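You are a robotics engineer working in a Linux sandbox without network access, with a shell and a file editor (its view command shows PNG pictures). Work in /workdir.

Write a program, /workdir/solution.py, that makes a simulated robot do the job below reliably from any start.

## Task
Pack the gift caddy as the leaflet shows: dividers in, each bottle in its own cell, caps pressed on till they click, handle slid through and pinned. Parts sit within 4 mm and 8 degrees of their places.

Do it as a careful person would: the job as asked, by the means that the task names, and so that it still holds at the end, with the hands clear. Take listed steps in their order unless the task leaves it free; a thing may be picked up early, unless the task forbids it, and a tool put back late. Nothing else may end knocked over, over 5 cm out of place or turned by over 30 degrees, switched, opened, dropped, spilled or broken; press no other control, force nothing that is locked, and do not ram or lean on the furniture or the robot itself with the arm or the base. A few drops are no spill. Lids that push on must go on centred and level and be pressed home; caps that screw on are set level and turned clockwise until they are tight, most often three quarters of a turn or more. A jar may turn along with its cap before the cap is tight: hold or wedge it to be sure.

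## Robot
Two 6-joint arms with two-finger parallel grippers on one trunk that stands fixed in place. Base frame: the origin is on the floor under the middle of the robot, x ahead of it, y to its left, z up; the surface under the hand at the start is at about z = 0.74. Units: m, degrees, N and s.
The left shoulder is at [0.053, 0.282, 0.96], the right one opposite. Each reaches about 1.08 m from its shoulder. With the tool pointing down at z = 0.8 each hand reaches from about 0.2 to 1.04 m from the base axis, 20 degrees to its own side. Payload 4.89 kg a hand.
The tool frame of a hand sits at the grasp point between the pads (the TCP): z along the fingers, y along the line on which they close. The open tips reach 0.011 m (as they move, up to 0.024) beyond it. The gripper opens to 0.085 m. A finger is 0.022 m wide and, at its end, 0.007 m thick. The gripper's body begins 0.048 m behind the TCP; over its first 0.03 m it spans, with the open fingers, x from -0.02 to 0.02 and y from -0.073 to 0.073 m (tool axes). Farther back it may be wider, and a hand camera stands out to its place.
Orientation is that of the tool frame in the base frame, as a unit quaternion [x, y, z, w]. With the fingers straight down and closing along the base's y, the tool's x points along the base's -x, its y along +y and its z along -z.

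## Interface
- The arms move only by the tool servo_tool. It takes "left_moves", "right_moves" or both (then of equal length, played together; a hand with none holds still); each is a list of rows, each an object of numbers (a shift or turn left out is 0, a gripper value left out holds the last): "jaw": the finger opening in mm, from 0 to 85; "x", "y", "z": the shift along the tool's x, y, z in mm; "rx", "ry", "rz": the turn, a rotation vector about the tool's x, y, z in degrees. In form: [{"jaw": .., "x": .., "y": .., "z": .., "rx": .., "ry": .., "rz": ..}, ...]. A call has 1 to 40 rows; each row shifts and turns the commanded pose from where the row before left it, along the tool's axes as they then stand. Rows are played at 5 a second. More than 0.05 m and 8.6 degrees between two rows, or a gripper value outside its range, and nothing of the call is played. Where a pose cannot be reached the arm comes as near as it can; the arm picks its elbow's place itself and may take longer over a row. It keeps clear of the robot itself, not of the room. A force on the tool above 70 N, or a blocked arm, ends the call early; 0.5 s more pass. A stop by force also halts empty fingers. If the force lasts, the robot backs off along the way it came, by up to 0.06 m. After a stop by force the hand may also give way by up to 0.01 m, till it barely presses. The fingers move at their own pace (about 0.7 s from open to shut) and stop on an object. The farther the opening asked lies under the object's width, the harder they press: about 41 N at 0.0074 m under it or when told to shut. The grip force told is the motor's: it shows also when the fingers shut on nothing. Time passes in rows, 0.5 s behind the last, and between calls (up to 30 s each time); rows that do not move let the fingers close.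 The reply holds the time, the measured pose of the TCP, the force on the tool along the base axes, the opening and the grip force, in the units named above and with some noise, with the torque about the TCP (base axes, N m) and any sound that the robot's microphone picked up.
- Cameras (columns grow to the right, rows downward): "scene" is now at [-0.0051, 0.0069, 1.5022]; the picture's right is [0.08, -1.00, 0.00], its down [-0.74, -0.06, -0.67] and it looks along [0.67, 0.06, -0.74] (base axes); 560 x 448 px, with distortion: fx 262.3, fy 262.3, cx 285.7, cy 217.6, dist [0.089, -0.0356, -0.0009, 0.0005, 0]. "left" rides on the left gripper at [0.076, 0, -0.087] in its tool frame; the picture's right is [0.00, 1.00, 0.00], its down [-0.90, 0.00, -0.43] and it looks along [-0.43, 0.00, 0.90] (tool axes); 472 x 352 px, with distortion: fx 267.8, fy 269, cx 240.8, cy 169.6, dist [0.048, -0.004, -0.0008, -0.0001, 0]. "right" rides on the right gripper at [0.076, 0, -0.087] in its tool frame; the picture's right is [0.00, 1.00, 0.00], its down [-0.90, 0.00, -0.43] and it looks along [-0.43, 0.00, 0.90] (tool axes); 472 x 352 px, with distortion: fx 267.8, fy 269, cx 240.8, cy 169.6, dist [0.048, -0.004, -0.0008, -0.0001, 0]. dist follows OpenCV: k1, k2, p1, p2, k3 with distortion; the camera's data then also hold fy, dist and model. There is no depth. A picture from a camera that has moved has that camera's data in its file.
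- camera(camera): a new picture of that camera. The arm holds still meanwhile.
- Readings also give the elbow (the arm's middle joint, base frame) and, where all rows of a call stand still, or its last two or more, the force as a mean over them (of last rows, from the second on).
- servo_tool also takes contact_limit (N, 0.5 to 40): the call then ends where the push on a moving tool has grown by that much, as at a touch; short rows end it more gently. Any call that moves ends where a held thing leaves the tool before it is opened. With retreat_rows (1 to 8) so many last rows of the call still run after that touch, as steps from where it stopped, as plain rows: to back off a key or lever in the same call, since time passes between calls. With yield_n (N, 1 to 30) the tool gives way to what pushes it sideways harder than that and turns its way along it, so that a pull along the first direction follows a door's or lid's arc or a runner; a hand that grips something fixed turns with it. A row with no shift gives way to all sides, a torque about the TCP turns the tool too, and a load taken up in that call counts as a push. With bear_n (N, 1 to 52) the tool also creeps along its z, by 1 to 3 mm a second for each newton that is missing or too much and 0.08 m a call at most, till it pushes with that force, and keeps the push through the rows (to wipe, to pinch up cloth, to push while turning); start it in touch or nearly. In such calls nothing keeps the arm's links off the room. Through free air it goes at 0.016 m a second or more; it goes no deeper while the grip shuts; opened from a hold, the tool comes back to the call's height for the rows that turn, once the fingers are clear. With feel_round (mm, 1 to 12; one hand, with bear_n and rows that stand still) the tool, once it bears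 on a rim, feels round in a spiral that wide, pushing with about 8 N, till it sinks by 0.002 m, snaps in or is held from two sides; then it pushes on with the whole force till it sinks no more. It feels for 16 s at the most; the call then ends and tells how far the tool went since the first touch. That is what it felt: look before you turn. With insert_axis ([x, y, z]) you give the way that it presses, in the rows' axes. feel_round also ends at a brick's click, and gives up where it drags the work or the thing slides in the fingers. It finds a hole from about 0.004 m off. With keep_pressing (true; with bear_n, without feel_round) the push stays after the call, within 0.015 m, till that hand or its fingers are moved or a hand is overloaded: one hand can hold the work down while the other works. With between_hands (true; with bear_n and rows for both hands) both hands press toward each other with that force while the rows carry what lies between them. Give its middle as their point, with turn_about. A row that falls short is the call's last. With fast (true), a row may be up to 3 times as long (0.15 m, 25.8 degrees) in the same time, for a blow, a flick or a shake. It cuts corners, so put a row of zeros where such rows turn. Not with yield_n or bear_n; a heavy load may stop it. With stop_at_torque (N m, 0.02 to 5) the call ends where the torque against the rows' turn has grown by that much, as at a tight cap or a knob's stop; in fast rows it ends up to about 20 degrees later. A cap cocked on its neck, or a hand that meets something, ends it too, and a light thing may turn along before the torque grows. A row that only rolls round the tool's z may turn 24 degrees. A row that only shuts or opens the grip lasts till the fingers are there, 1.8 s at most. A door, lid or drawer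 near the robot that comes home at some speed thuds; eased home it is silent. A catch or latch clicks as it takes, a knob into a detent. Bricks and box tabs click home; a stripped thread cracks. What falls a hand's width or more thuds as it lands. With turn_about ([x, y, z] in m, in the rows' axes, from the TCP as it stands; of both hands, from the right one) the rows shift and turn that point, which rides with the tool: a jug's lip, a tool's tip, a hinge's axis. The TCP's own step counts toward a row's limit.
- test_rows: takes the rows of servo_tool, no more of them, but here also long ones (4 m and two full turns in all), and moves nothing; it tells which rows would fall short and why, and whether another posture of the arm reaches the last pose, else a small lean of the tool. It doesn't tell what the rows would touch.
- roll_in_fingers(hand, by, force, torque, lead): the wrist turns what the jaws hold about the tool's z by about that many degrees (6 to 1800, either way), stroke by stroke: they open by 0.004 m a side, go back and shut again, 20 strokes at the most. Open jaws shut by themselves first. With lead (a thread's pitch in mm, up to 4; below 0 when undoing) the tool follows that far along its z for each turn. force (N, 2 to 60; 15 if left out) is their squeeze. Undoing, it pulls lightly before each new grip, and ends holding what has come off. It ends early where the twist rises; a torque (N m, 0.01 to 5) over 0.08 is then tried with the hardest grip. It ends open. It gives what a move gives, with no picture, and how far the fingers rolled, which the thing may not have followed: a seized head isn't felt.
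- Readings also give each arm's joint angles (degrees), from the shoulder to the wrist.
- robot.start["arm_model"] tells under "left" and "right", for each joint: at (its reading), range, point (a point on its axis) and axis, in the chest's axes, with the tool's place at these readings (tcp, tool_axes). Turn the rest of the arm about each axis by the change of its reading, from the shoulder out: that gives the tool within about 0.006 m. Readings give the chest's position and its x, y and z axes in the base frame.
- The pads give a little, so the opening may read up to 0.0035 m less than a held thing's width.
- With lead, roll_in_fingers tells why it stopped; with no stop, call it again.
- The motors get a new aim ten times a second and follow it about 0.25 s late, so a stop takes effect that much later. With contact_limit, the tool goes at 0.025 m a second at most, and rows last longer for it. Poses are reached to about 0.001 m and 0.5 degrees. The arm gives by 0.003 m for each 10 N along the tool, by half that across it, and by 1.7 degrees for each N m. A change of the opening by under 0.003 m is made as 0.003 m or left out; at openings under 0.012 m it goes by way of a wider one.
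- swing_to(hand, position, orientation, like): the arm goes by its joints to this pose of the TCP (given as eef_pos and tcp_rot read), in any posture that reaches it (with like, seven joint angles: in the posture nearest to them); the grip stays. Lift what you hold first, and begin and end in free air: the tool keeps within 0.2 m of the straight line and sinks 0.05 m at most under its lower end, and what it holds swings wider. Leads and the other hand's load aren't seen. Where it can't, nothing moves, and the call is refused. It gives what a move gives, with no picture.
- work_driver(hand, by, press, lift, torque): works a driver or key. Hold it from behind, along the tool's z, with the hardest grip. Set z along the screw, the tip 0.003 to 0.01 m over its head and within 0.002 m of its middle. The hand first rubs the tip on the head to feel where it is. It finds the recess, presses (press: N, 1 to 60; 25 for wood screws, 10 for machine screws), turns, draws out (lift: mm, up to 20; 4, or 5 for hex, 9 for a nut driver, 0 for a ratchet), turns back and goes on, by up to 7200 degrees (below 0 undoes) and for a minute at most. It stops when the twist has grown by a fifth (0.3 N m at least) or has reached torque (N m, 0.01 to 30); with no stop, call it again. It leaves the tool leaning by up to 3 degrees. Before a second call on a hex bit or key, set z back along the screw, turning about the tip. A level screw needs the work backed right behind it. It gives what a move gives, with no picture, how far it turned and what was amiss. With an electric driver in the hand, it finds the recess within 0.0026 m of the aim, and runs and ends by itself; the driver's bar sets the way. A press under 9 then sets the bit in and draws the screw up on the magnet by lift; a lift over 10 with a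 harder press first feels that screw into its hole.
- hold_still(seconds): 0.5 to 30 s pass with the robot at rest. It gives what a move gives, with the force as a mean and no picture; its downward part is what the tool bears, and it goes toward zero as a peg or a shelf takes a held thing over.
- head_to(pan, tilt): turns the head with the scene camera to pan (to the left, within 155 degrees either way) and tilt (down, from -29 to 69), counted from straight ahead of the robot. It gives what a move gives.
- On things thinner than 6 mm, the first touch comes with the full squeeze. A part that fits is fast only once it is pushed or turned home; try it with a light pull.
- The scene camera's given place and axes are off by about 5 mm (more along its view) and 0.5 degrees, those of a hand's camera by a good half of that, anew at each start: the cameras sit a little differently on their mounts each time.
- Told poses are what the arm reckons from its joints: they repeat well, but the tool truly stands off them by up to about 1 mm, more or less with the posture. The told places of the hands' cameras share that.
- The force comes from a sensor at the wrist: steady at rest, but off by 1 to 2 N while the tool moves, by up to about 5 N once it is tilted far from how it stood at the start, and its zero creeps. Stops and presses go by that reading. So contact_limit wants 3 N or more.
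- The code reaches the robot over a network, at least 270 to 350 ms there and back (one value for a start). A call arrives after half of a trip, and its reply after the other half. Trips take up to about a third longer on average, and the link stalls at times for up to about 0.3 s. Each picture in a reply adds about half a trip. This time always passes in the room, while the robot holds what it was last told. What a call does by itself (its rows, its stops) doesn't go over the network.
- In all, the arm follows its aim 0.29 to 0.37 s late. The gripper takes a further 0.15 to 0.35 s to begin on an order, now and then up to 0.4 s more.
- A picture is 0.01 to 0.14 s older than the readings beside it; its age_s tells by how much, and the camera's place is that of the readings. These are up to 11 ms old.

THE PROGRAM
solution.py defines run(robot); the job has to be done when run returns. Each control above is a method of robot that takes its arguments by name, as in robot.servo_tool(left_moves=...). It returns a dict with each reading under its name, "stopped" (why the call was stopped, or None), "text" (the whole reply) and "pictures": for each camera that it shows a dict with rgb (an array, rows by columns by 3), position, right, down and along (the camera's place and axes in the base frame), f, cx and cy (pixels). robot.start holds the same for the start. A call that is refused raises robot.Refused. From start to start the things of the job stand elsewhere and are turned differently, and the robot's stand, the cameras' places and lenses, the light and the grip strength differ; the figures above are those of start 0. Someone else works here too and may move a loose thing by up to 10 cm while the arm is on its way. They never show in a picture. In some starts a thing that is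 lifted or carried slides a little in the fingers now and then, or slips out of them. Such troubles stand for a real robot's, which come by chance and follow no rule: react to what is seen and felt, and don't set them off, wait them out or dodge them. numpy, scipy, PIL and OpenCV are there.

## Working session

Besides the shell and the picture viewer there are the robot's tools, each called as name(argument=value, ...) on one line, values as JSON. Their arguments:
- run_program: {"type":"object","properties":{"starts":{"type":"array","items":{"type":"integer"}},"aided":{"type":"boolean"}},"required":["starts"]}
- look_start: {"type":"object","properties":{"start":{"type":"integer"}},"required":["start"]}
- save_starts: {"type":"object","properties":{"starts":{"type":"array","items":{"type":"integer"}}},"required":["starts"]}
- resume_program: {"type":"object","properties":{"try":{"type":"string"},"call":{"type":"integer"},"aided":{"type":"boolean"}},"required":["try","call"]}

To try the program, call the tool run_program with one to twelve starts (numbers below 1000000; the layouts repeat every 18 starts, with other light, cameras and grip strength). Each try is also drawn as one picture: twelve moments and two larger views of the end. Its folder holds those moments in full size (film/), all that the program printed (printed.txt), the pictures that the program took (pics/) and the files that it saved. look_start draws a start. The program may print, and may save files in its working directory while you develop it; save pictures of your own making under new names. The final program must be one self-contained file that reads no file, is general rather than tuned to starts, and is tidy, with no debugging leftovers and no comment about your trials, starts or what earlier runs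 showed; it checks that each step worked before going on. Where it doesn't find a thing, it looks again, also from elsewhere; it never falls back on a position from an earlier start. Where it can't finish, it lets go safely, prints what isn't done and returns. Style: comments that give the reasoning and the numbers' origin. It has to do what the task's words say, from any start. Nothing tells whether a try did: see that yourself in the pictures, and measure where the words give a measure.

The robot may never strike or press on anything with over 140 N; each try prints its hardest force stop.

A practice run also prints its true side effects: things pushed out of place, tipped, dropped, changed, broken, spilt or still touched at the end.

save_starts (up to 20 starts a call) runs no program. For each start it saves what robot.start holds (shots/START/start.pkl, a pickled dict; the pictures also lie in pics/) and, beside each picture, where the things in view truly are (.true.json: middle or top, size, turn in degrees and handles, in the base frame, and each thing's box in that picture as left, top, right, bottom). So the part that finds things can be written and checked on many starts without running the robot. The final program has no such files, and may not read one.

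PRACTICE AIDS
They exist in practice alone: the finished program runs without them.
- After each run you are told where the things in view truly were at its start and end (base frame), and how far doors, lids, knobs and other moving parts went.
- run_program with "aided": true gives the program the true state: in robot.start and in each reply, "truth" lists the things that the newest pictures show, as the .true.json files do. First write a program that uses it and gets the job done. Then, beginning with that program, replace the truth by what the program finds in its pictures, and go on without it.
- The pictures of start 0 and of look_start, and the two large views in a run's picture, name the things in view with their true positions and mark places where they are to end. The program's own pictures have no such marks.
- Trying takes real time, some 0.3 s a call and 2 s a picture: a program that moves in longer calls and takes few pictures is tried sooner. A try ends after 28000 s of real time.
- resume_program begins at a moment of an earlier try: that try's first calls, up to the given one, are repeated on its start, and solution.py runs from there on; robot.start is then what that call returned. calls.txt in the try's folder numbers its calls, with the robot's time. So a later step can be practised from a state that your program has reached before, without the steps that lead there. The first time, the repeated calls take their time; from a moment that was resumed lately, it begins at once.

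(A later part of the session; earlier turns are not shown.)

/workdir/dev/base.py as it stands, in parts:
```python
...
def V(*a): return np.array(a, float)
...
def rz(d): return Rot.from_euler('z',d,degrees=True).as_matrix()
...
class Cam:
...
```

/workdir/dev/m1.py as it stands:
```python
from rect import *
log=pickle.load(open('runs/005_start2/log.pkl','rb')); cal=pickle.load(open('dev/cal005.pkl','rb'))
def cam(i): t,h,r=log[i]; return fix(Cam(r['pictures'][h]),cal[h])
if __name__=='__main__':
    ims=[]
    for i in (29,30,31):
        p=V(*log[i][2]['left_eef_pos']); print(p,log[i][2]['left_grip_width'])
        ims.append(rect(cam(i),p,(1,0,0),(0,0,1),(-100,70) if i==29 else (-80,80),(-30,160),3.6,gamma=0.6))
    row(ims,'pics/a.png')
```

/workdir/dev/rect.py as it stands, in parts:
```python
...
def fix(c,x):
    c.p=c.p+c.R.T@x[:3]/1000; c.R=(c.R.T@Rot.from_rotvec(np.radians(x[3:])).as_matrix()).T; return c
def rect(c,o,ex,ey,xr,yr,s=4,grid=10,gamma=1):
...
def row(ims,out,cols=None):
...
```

View /workdir/pics/a.png

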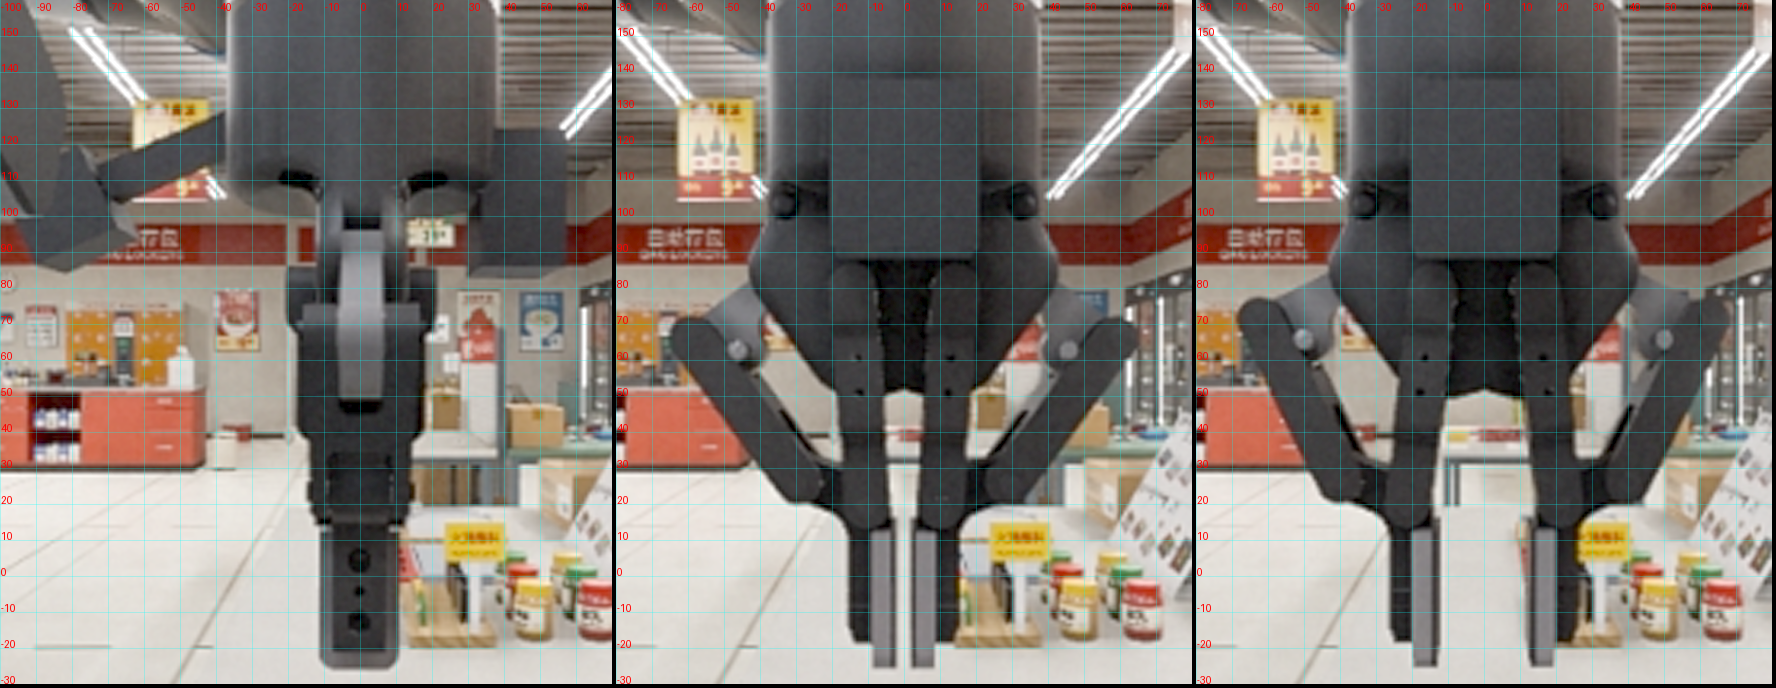

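View /workdir/pics/b.png

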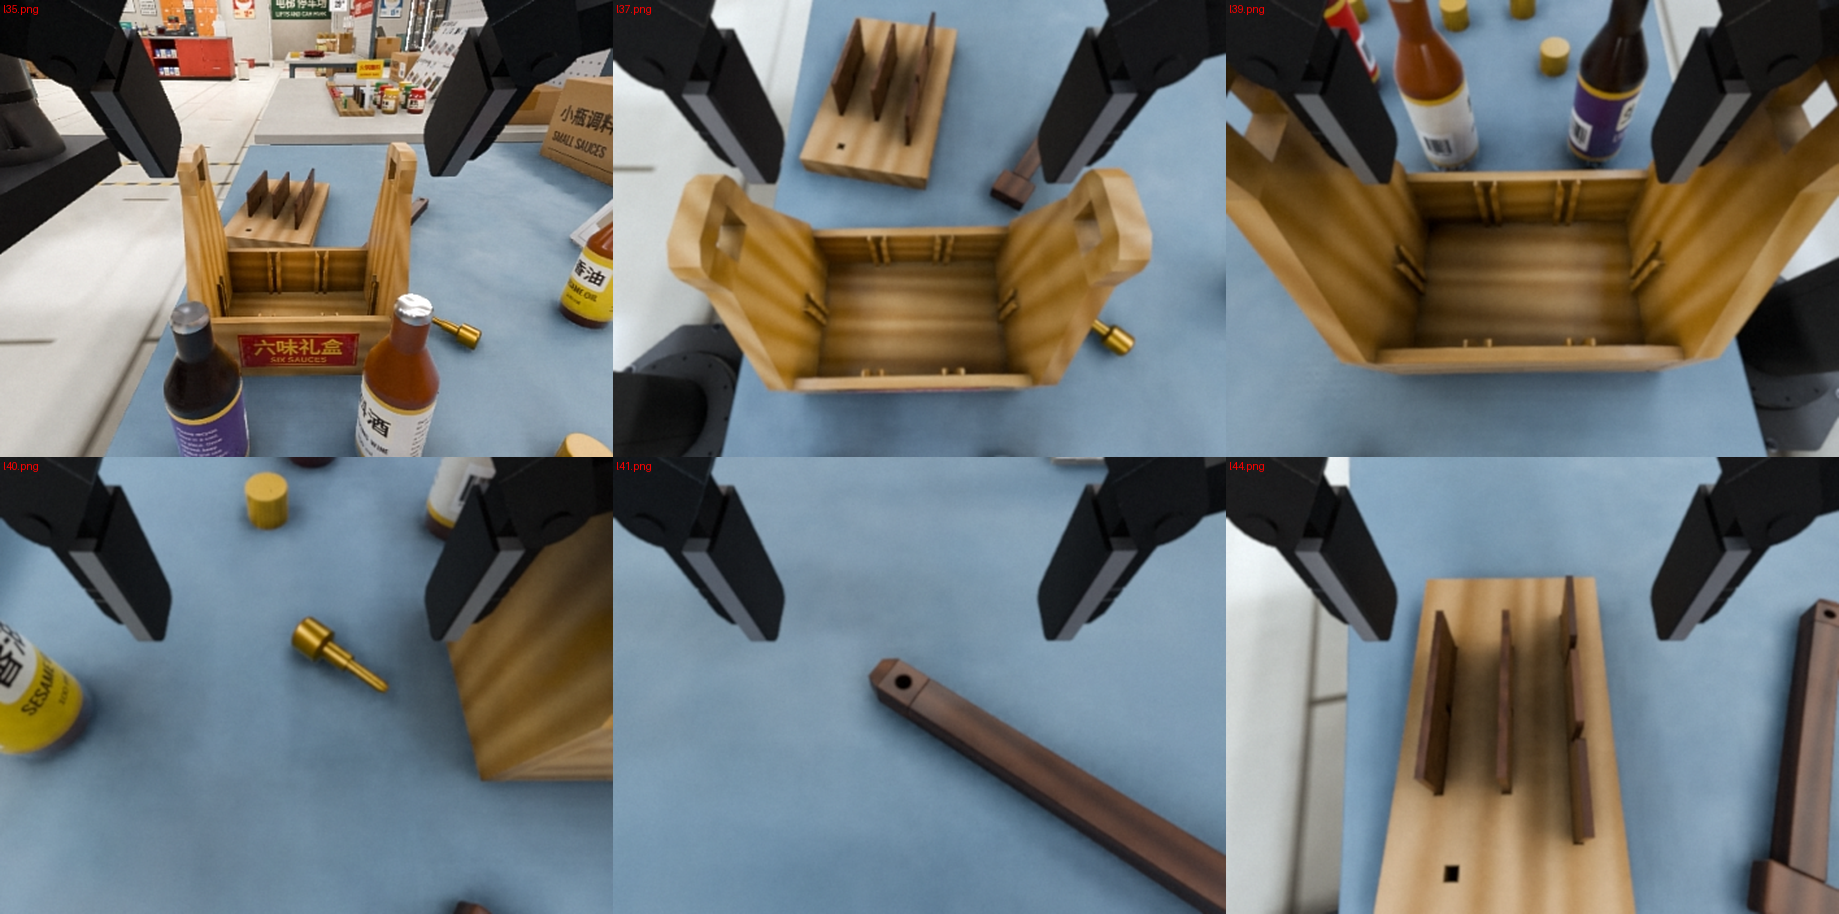

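```bash
cd /workdir; cat > dev/m2.py <<'E'
from m1 import *
import json
def cam3(n,h='left'):
    p=json.load(open(f'runs/003_start2/pics/{n:03d}_{h}.json')); p['rgb']=np.array(Image.open(f'runs/003_start2/pics/{n:03d}_{h}.png').convert('RGB')); return fix(Cam(p),cal[h])
C=V(0.536,0.078,0.74); R=rz(1.0); ex,ey,ez=R.T
if __name__=='__main__':
    ims=[rect(cam(39),C+0.068*ex,ey,ez,(-55,55),(0,175),5),
         rect(cam3(25),C+0.068*ex,ey,ez,(-55,55),(0,175),5),
         rect(cam(36),C+0.068*ex,ey,ez,(-55,55),(0,175),5),
         rect(cam(39),C-0.0445*ey,ex,ez,(-85,85),(0,70),5),
         rect(cam(35),C-0.0505*ey,ex,ez,(-85,85),(0,70),5)]
    row(ims,'pics/a.png',3)
E
python3 dev/m2.py
```

```text
(no output)
```

View /workdir/pics/a.png

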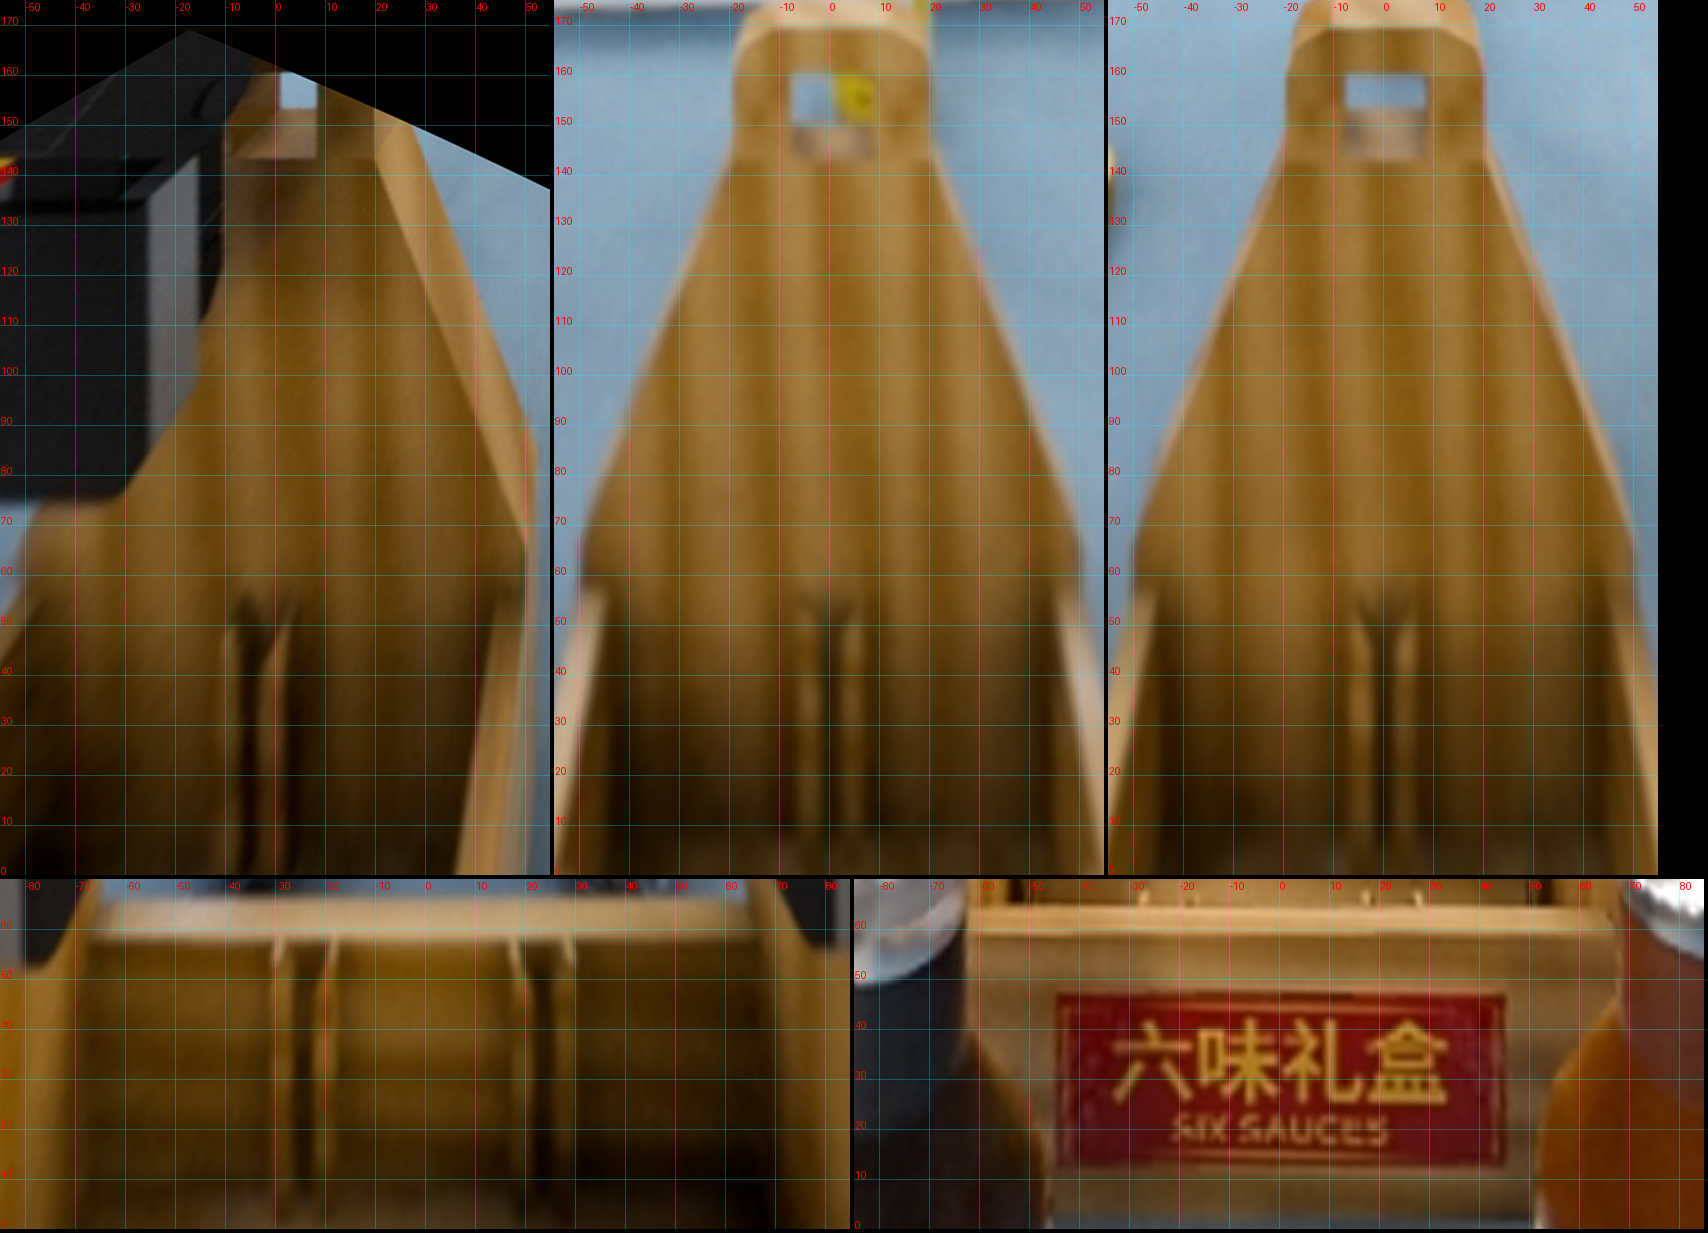

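```bash
cd /workdir; cat > dev/m3.py <<'E'
from m2 import *
Z=V(0,0,1)
H=V(0.676,0.264,0.756); hx,hy,_=rz(55).T
Pn=V(0.670,0.074,0.749); px,py,_=rz(50).T
D=V(0.545,0.299,0.746); dx,dy,_=rz(-101).T
S=V(0.476,0.312,0.746)
B=V(0.672,-0.343,0.74)
ims=[rect(cam3(34),H,hx,hy,(-110,110),(-22,22),7),
 rect(cam(41),H,hx,hy,(60,110),(-22,22),8),rect(cam(40),Pn,px,py,(-35,35),(-22,22),8),rect(cam3(30),S-0.002*dy*-1*0,dx,Z,(-50,50),(0,55),6),
 rect(cam3(43,'right'),B,(0,-1,0),Z,(-25,25),(-5,130),4.5),rect(cam3(28),D,dx,Z,(-72,72),(0,58),7)]
a=ims[0]; row(ims[1:],'pics/b.png',3); row([a,Image.open('pics/b.png')],'pics/a.png',1)
E
python3 dev/m3.py
```

```text
(no output)
```

View /workdir/pics/a.png

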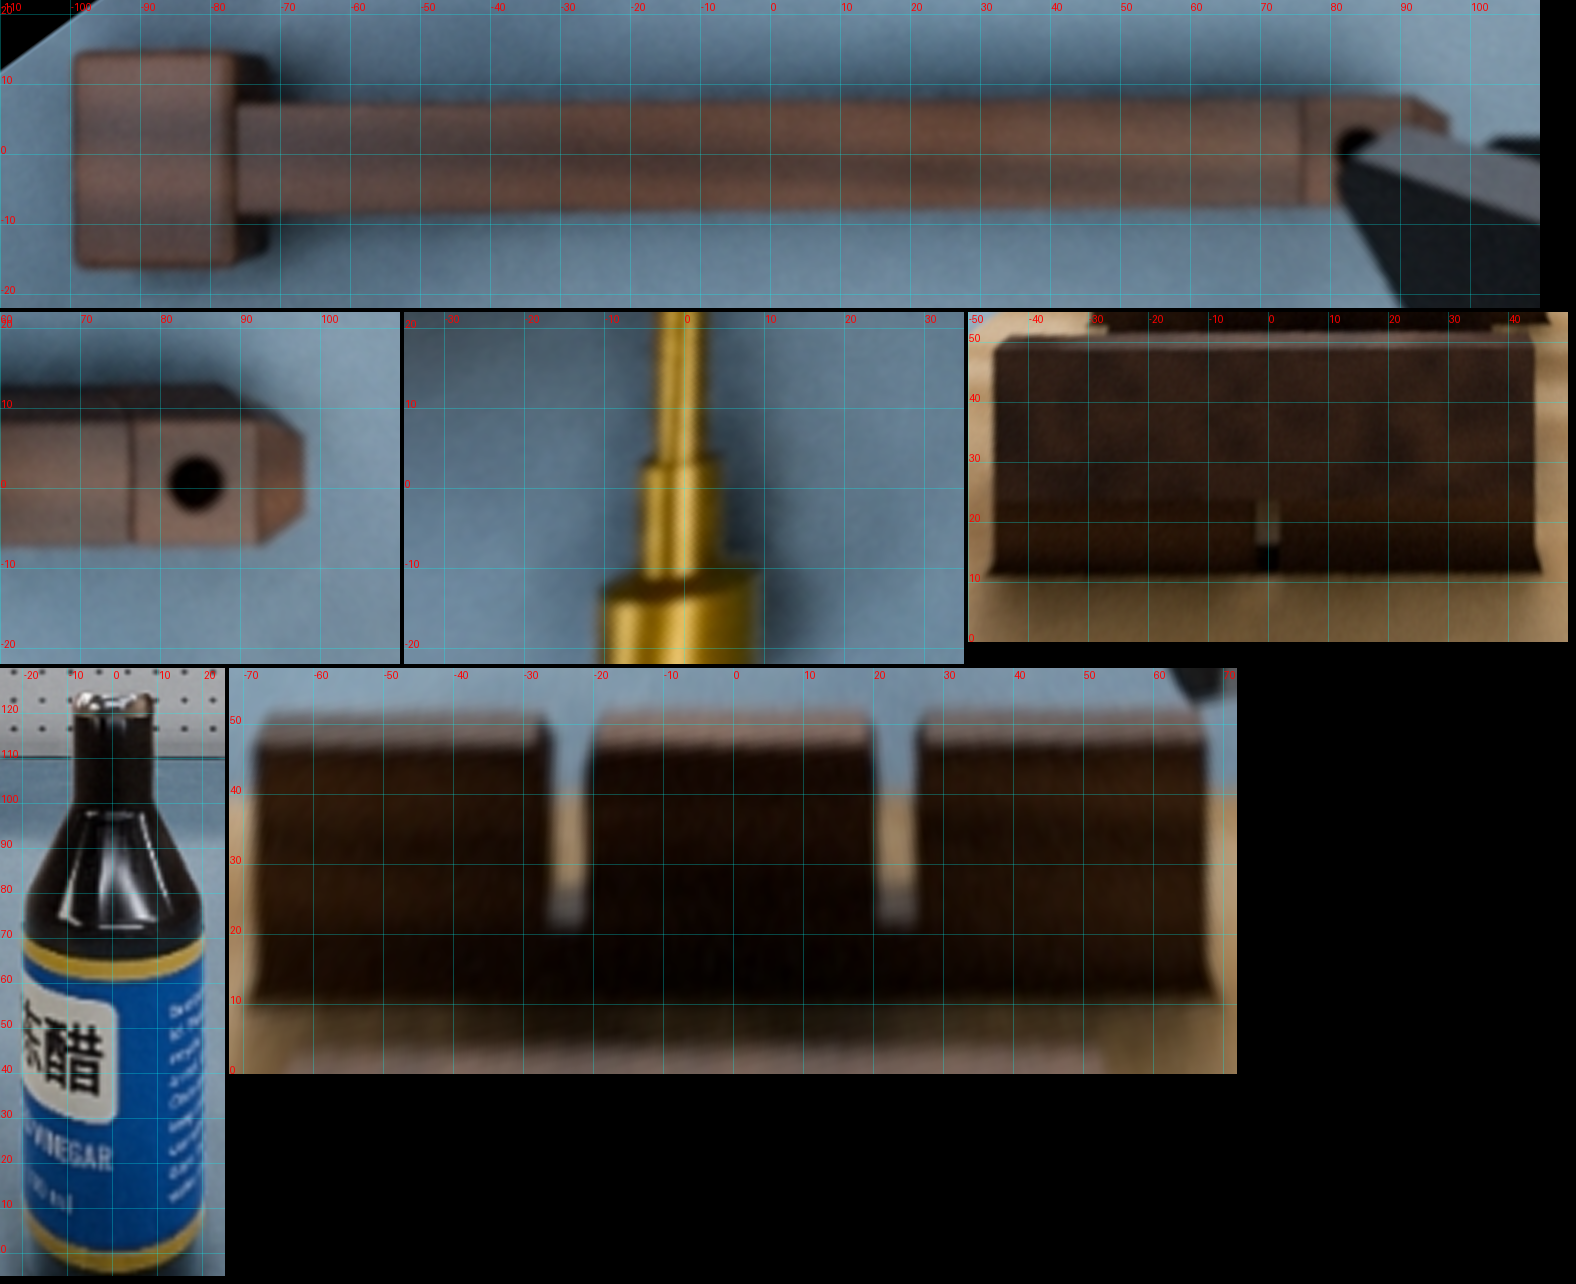

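```bash
cd /workdir
python3 - <<'E'
import json
for s in range(18):
    print(s,[ (t['tilt'],t['centre'][2],t['foot_top_z']) for t in json.load(open(f'/workdir/shots/{s}/pics/000_scene.true.json'))['things'] if t['name']=='handle pin' or (t['tilt']!=0)],end=' ')
E
mkdir -p src; cat > src/10_geometry.py <<'E'
import itertools
import math

import cv2
import numpy as np
from scipy import ndimage
from scipy.optimize import least_squares, linear_sum_assignment
from scipy.spatial.transform import Rotation

# ---------------------------------------------------------------------------
# Frames.  Lengths are in mm and angles in degrees throughout; a pose is a
# 4 x 4 matrix.
# ---------------------------------------------------------------------------

TABLE = 740.0  # height of the table top, from the robot's data sheet


def shift(x=0.0, y=0.0, z=0.0):
    pose = np.eye(4)
    pose[:3, 3] = x, y, z
    return pose


def turn(x=0.0, y=0.0, z=0.0):
    """The pose that turns by this rotation vector."""
    pose = np.eye(4)
    pose[:3, :3] = cv2.Rodrigues(np.radians([x, y, z], dtype=float))[0]
    return pose


def nudge(six):
    """The pose of a shift (first three numbers) and a turn (last three)."""
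    return shift(*six[:3]) @ turn(*six[3:])


def inverse(pose):
    return np.linalg.inv(pose)


def place(pose, points):
    return np.asarray(points, float) @ pose[:3, :3].T + pose[:3, 3]


def rotvec(pose):
    return Rotation.from_matrix(pose[:3, :3]).as_rotvec(degrees=True)


def gap(a, b):
    """How far two poses lie apart: (distance, angle)."""
    step = inverse(a) @ b
    return np.linalg.norm(step[:3, 3]), np.linalg.norm(rotvec(step))


def heading(pose):
    return math.degrees(math.atan2(pose[1, 0], pose[0, 0]))


def wrap(angle):
    return (angle + 180.0) % 360.0 - 180.0


def unit(vectors):
    return vectors / np.maximum(np.linalg.norm(vectors, axis=-1, keepdims=True), 1e-9)


def on_table(x, y, yaw=0.0, height=0.0):
    return shift(x, y, TABLE + height) @ turn(z=yaw)


def raised(pose, height):
    return shift(z=height) @ pose


def pointing_down(yaw=0.0, lean=0.0):
    """Tool attitude: fingers down, the camera on the side opposite to `yaw`.

    A positive lean swings the hand about its closing line so that the camera
    rises and comes over the fingertips.
    """
    return turn(z=yaw) @ turn(y=180.0 + lean)


class Failed(Exception):
    """A step that could not be done; the text says which and why."""

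E
cat > src/20_arm.py <<'E'

# ---------------------------------------------------------------------------
# The arms
# ---------------------------------------------------------------------------

class Kinematics:
    """Reach of one arm, from the joint axes that the robot tells at the start."""

    def __init__(self, start, name):
        model = start["arm_model"][name]
        chest = shift(*np.multiply(start["chest position"], 1000.0))
        chest[:3, :3] = np.transpose(start["chest axes"])
        # One of the seven listed joints is a placeholder without an axis.
        self.used = [i for i, axis in enumerate(model["axis"]) if any(axis)]
        self.zero = np.array(model["at"])[self.used]
        self.axes = unit(np.array(model["axis"])[self.used]) @ chest[:3, :3].T
        self.points = place(chest, np.array(model["point"])[self.used] * 1000.0)
        tool = shift(*np.multiply(model["tcp"], 1000.0))
        tool[:3, :3] = Rotation.from_matrix(np.transpose(model["tool_axes"])).as_matrix()
        self.tool = chest @ tool
        self.low, self.high = np.array(model["range"])[self.used].T
        # Stay clear of the stretched elbow and of the straight wrist, where a
        # small move of the tool needs a large one of the joints.
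        self.low[2] = 8.0
        self.low[4], self.high[4] = 15.0, 165.0

    def forward(self, joints):
        pose, axes, points = np.eye(4), [], []
        for axis, point, angle in zip(self.axes, self.points, joints - self.zero):
            axes.append(pose[:3, :3] @ axis)
            points.append(place(pose, point))
            step = turn(*(axis * angle))
            step[:3, 3] = point - step[:3, :3] @ point
            pose = pose @ step
        return pose @ self.tool, np.array(axes), np.array(points)

    def solve(self, goal, joints):
        """Joint angles near `joints` that put the tool at `goal`, or None."""
        joints = np.array(joints, float)
        for _ in range(30):
            pose, axes, points = self.forward(joints)
            # A turn counts as the way that it moves a point 200 mm off.
            spin = cv2.Rodrigues(goal[:3, :3] @ pose[:3, :3].T)[0].ravel()
            error = np.r_[goal[:3, 3] - pose[:3, 3], 200.0 * spin]
            if np.linalg.norm(error) < 0.5:
                return joints
            jacobian = np.r_[np.cross(axes, pose[:3, 3] - points).T, 200.0 * axes.T]
            step = np.linalg.solve(jacobian.T @ jacobian + 25.0 * np.eye(6), jacobian.T @ error)
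            joints += np.degrees(step) * min(1.0, 0.5 / np.abs(step).max())
            joints[2] = max(joints[2], 2.0)
        return None

    def margin(self, joints):
        """Degrees to the nearest joint limit."""
        return min((joints - self.low).min(), (self.high - joints).min())

    def ease(self, goal):
        """Degrees to the nearest joint limit with the tool at `goal` (< 0: out of reach)."""
        rest = self.forward(self.zero)[0]
        joints = self.solve(goal @ turn(z=-swing_and_roll(rest, goal)[1]), self.zero)
        if joints is None:
            return -90.0
        sense = np.sign(self.axes[5] @ rest[:3, 2])
        joints[5] = wrap(joints[5] + sense * swing_and_roll(rest, goal)[1])
        return self.margin(joints)


def swing_and_roll(a, b):
    """Split the turn from a to b: a swing of the z axis, and a roll about it."""
    cross = np.cross(a[:3, 2], b[:3, 2])
    swing = unit(cross) * math.degrees(math.atan2(np.linalg.norm(cross), a[:3, 2] @ b[:3, 2]))
    return swing, heading(inverse(turn(*swing) @ a) @ b)


def rows_through(start, poses):
    """Rows of servo_tool that lead from `start` through these poses."""
    rows = []
    for pose in poses:
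        step = inverse(start) @ pose
        values = np.r_[step[:3, 3], rotvec(step)]
        rows.append(dict(zip(("x", "y", "z", "rx", "ry", "rz"), map(float, values))))
        start = pose
    return rows

E
cat > dev/collect.py <<'E'
import pickle
def line(a,b,roll_extra=0,step=60,ang=15):
    sw,ro=swing_and_roll(a,b); ro+=roll_extra
    n=max(1,math.ceil(max(np.linalg.norm(b[:3,3]-a[:3,3])/step,math.hypot(np.linalg.norm(sw),ro)/ang)))
    out=[]
    for i in range(1,n+1):
        s=i/n; T=turn(*(sw*s))@a@turn(z=ro*s); T[:3,3]=a[:3,3]+(b[:3,3]-a[:3,3])*s; out.append(T)
    return out
def run(robot):
    S={'last':robot.start}; log=[('start',c,robot.start) for c in ('scene','left','right')]
    K={h:Kinematics(robot.start,h) for h in ('left','right')}
    def pose(h):
        T=shift(*np.multiply(S['last'][h+'_eef_pos'],1000)); T[:3,:3]=Rotation.from_quat(S['last'][h+'_tcp_rot']).as_matrix(); return T
    cmd={h:pose(h) for h in K}
    def go(**g):
        rows={}
        for h,Ts in g.items():
            a=cmd[h]; ps=[]
            q=np.array(S['last'][h+'_joint angles'])[K[h].used]
            for T in (Ts if isinstance(Ts,list) else [Ts]):
                for extra in (0,-360,360):
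                    L=line(a,T,extra); qq=q
                    for P in L:
                        qq=K[h].solve(P,qq) if qq is not None else None
                    if qq is not None and K[h].margin(qq)>0: break
                else:
                    print('unreachable',h,np.round(T[:3,3])); return False
                q=qq; ps+=L+[T]; a=T
            rows[h+'_moves']=rows_through(cmd[h],ps)
        for h,Ts in g.items(): cmd[h]=Ts[-1] if isinstance(Ts,list) else Ts
        n=max(map(len,rows.values()))
        for r in rows.values(): r+=[{}]*(n-len(r))
        S['last']=robot.servo_tool(fast=True,**rows)
        for h in g:
            e=inverse(cmd[h])@pose(h)
            if gap(cmd[h],pose(h))[0]>1.2 or S['last']['stopped']: print(h,np.round(e[:3,3],1),np.round(rotvec(e),2),S['last']['stopped'])
        return True
    def pic(h,tag):
        r=robot.camera(camera=h); log.append((tag,h,dict(S['last'],pictures=r['pictures'],truth=r.get('truth'),cmd=cmd.get(h))))
    V=[((600,330,1100),0,20),((600,330,1100),90,0),((740,330,1090),90,25),((780,300,1090),0,-5),((700,330,1090),-90,20),((620,300,1080),-70,-20)]
    for (x,y,z),a,l in V:
        go(left=shift(x,y,z)@pointing_down(a,l),right=shift(x,150-y,z)@pointing_down(-a,l))
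        pic('left','survey'); pic('right','survey')
    park={'left':shift(450,520,1080)@pointing_down(0),'right':shift(450,-450,1080)@pointing_down(0)}
    go(**park); pic('scene','survey')
    th={}
    for t in robot.start['truth']: th.setdefault(t['name'],[]).append(t)
    def hover(h,name,z,yaws,lean=0,k=0):
        t=th[name][k]; x,y=np.multiply(t['centre'][:2],1000)
        Ts=[shift(x,y,TABLE+z)@pointing_down(a(t['yaw']),lean) for a in yaws]
        T=max(Ts,key=K[h].ease)
        if K[h].ease(T)<0: print('no reach',name); return
        up=cmd[h].copy(); up[2,3]=max(up[2,3],1000); over=T.copy(); over[2,3]=1000
        if go(**{h:[up,over,T]}): pic(h,name)
    hover('left','long divider',130,[lambda a:a,lambda a:a+180])
    hover('left','short divider',130,[lambda a:a+180],lean=40)
    hover('left','caddy handle',170,[lambda a:a,lambda a:a+180])
    hover('left','handle pin',200,[lambda a:0])
    if th['gift caddy'][0]['centre'][1]>0: hover('left','gift caddy',230,[lambda a:a+90,lambda a:a-90])
    up=cmd['left'].copy(); up[2,3]=1030; go(left=[up,park['left']])
    hover('right','gift caddy',230,[lambda a:a,lambda a:a+180])
    for n in th:
        if 'blue' in n or 'white' in n: hover('right',n,200,[lambda a:0])
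    hover('right','gift cap',200,[lambda a:0])
    pic('right','again')
    for r in ([{}],[{'x':0.3}],[{'x':0.3}],[{'x':0.3}],[{}]):
        S['last']=robot.servo_tool(right_moves=r); e=inverse(cmd['right'])@pose('right'); print(np.round(e[:3,3],2),np.round(rotvec(e),2))
    pickle.dump(log,open('log.pkl','wb'))
E
cat src/10_geometry.py src/20_arm.py dev/collect.py > solution.py; python3 -c "
import solution as s, pickle, numpy as np
d=pickle.load(open('shots/0/start.pkl','rb'))
for h in ('left','right'):
  K=s.Kinematics(d,h)
  for (x,y,z),a,l in [((600,330,1100),0,20),((600,330,1100),90,0),((740,330,1090),90,25),((780,300,1090),0,-5),((700,330,1090),-90,20),((620,300,1080),-70,-20)]:
    print(h,round(K.ease(s.shift(x,y if h=='left' else 150-y,z)@s.pointing_down(a if h=='left' else -a,l))),end=' ')
print(np.round(s.pointing_down(0,20),2))
"
```

```text
0 [(90, 0.749, [0.74, 0.758])] 1 [(90, 0.749, [0.74, 0.758])] 2 [(90, 0.749, [0.74, 0.758])] 3 [(90, 0.749, [0.74, 0.758])] 4 [(90, 0.749, [0.74, 0.758])] 5 [(90, 0.749, [0.74, 0.759])] 6 [(90, 0.749, [0.74, 0.758])] 7 [(90, 0.749, [0.74, 0.758])] 8 [(90, 0.749, [0.74, 0.758])] 9 [(90, 0.749, [0.74, 0.758])] 10 [(90, 0.749, [0.74, 0.758])] 11 [(90, 0.749, [0.74, 0.758])] 12 [(90, 0.749, [0.74, 0.758])] 13 [(90, 0.749, [0.74, 0.758])] 14 [(90, 0.749, [0.74, 0.758])] 15 [(90, 0.749, [0.74, 0.758])] 16 [(90, 0.749, [0.74, 0.758])] 17 [(90, 0.749, [0.74, 0.758])] left 65 left 73 left 51 left 55 left 55 left 55 right 57 right 74 right 50 right 44 right 52 right 57 [[-0.94  0.   -0.34  0.  ]
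 [ 0.    1.    0.    0.  ]
 [ 0.34  0.   -0.94  0.  ]
 [ 0.    0.    0.    1.  ]]
```

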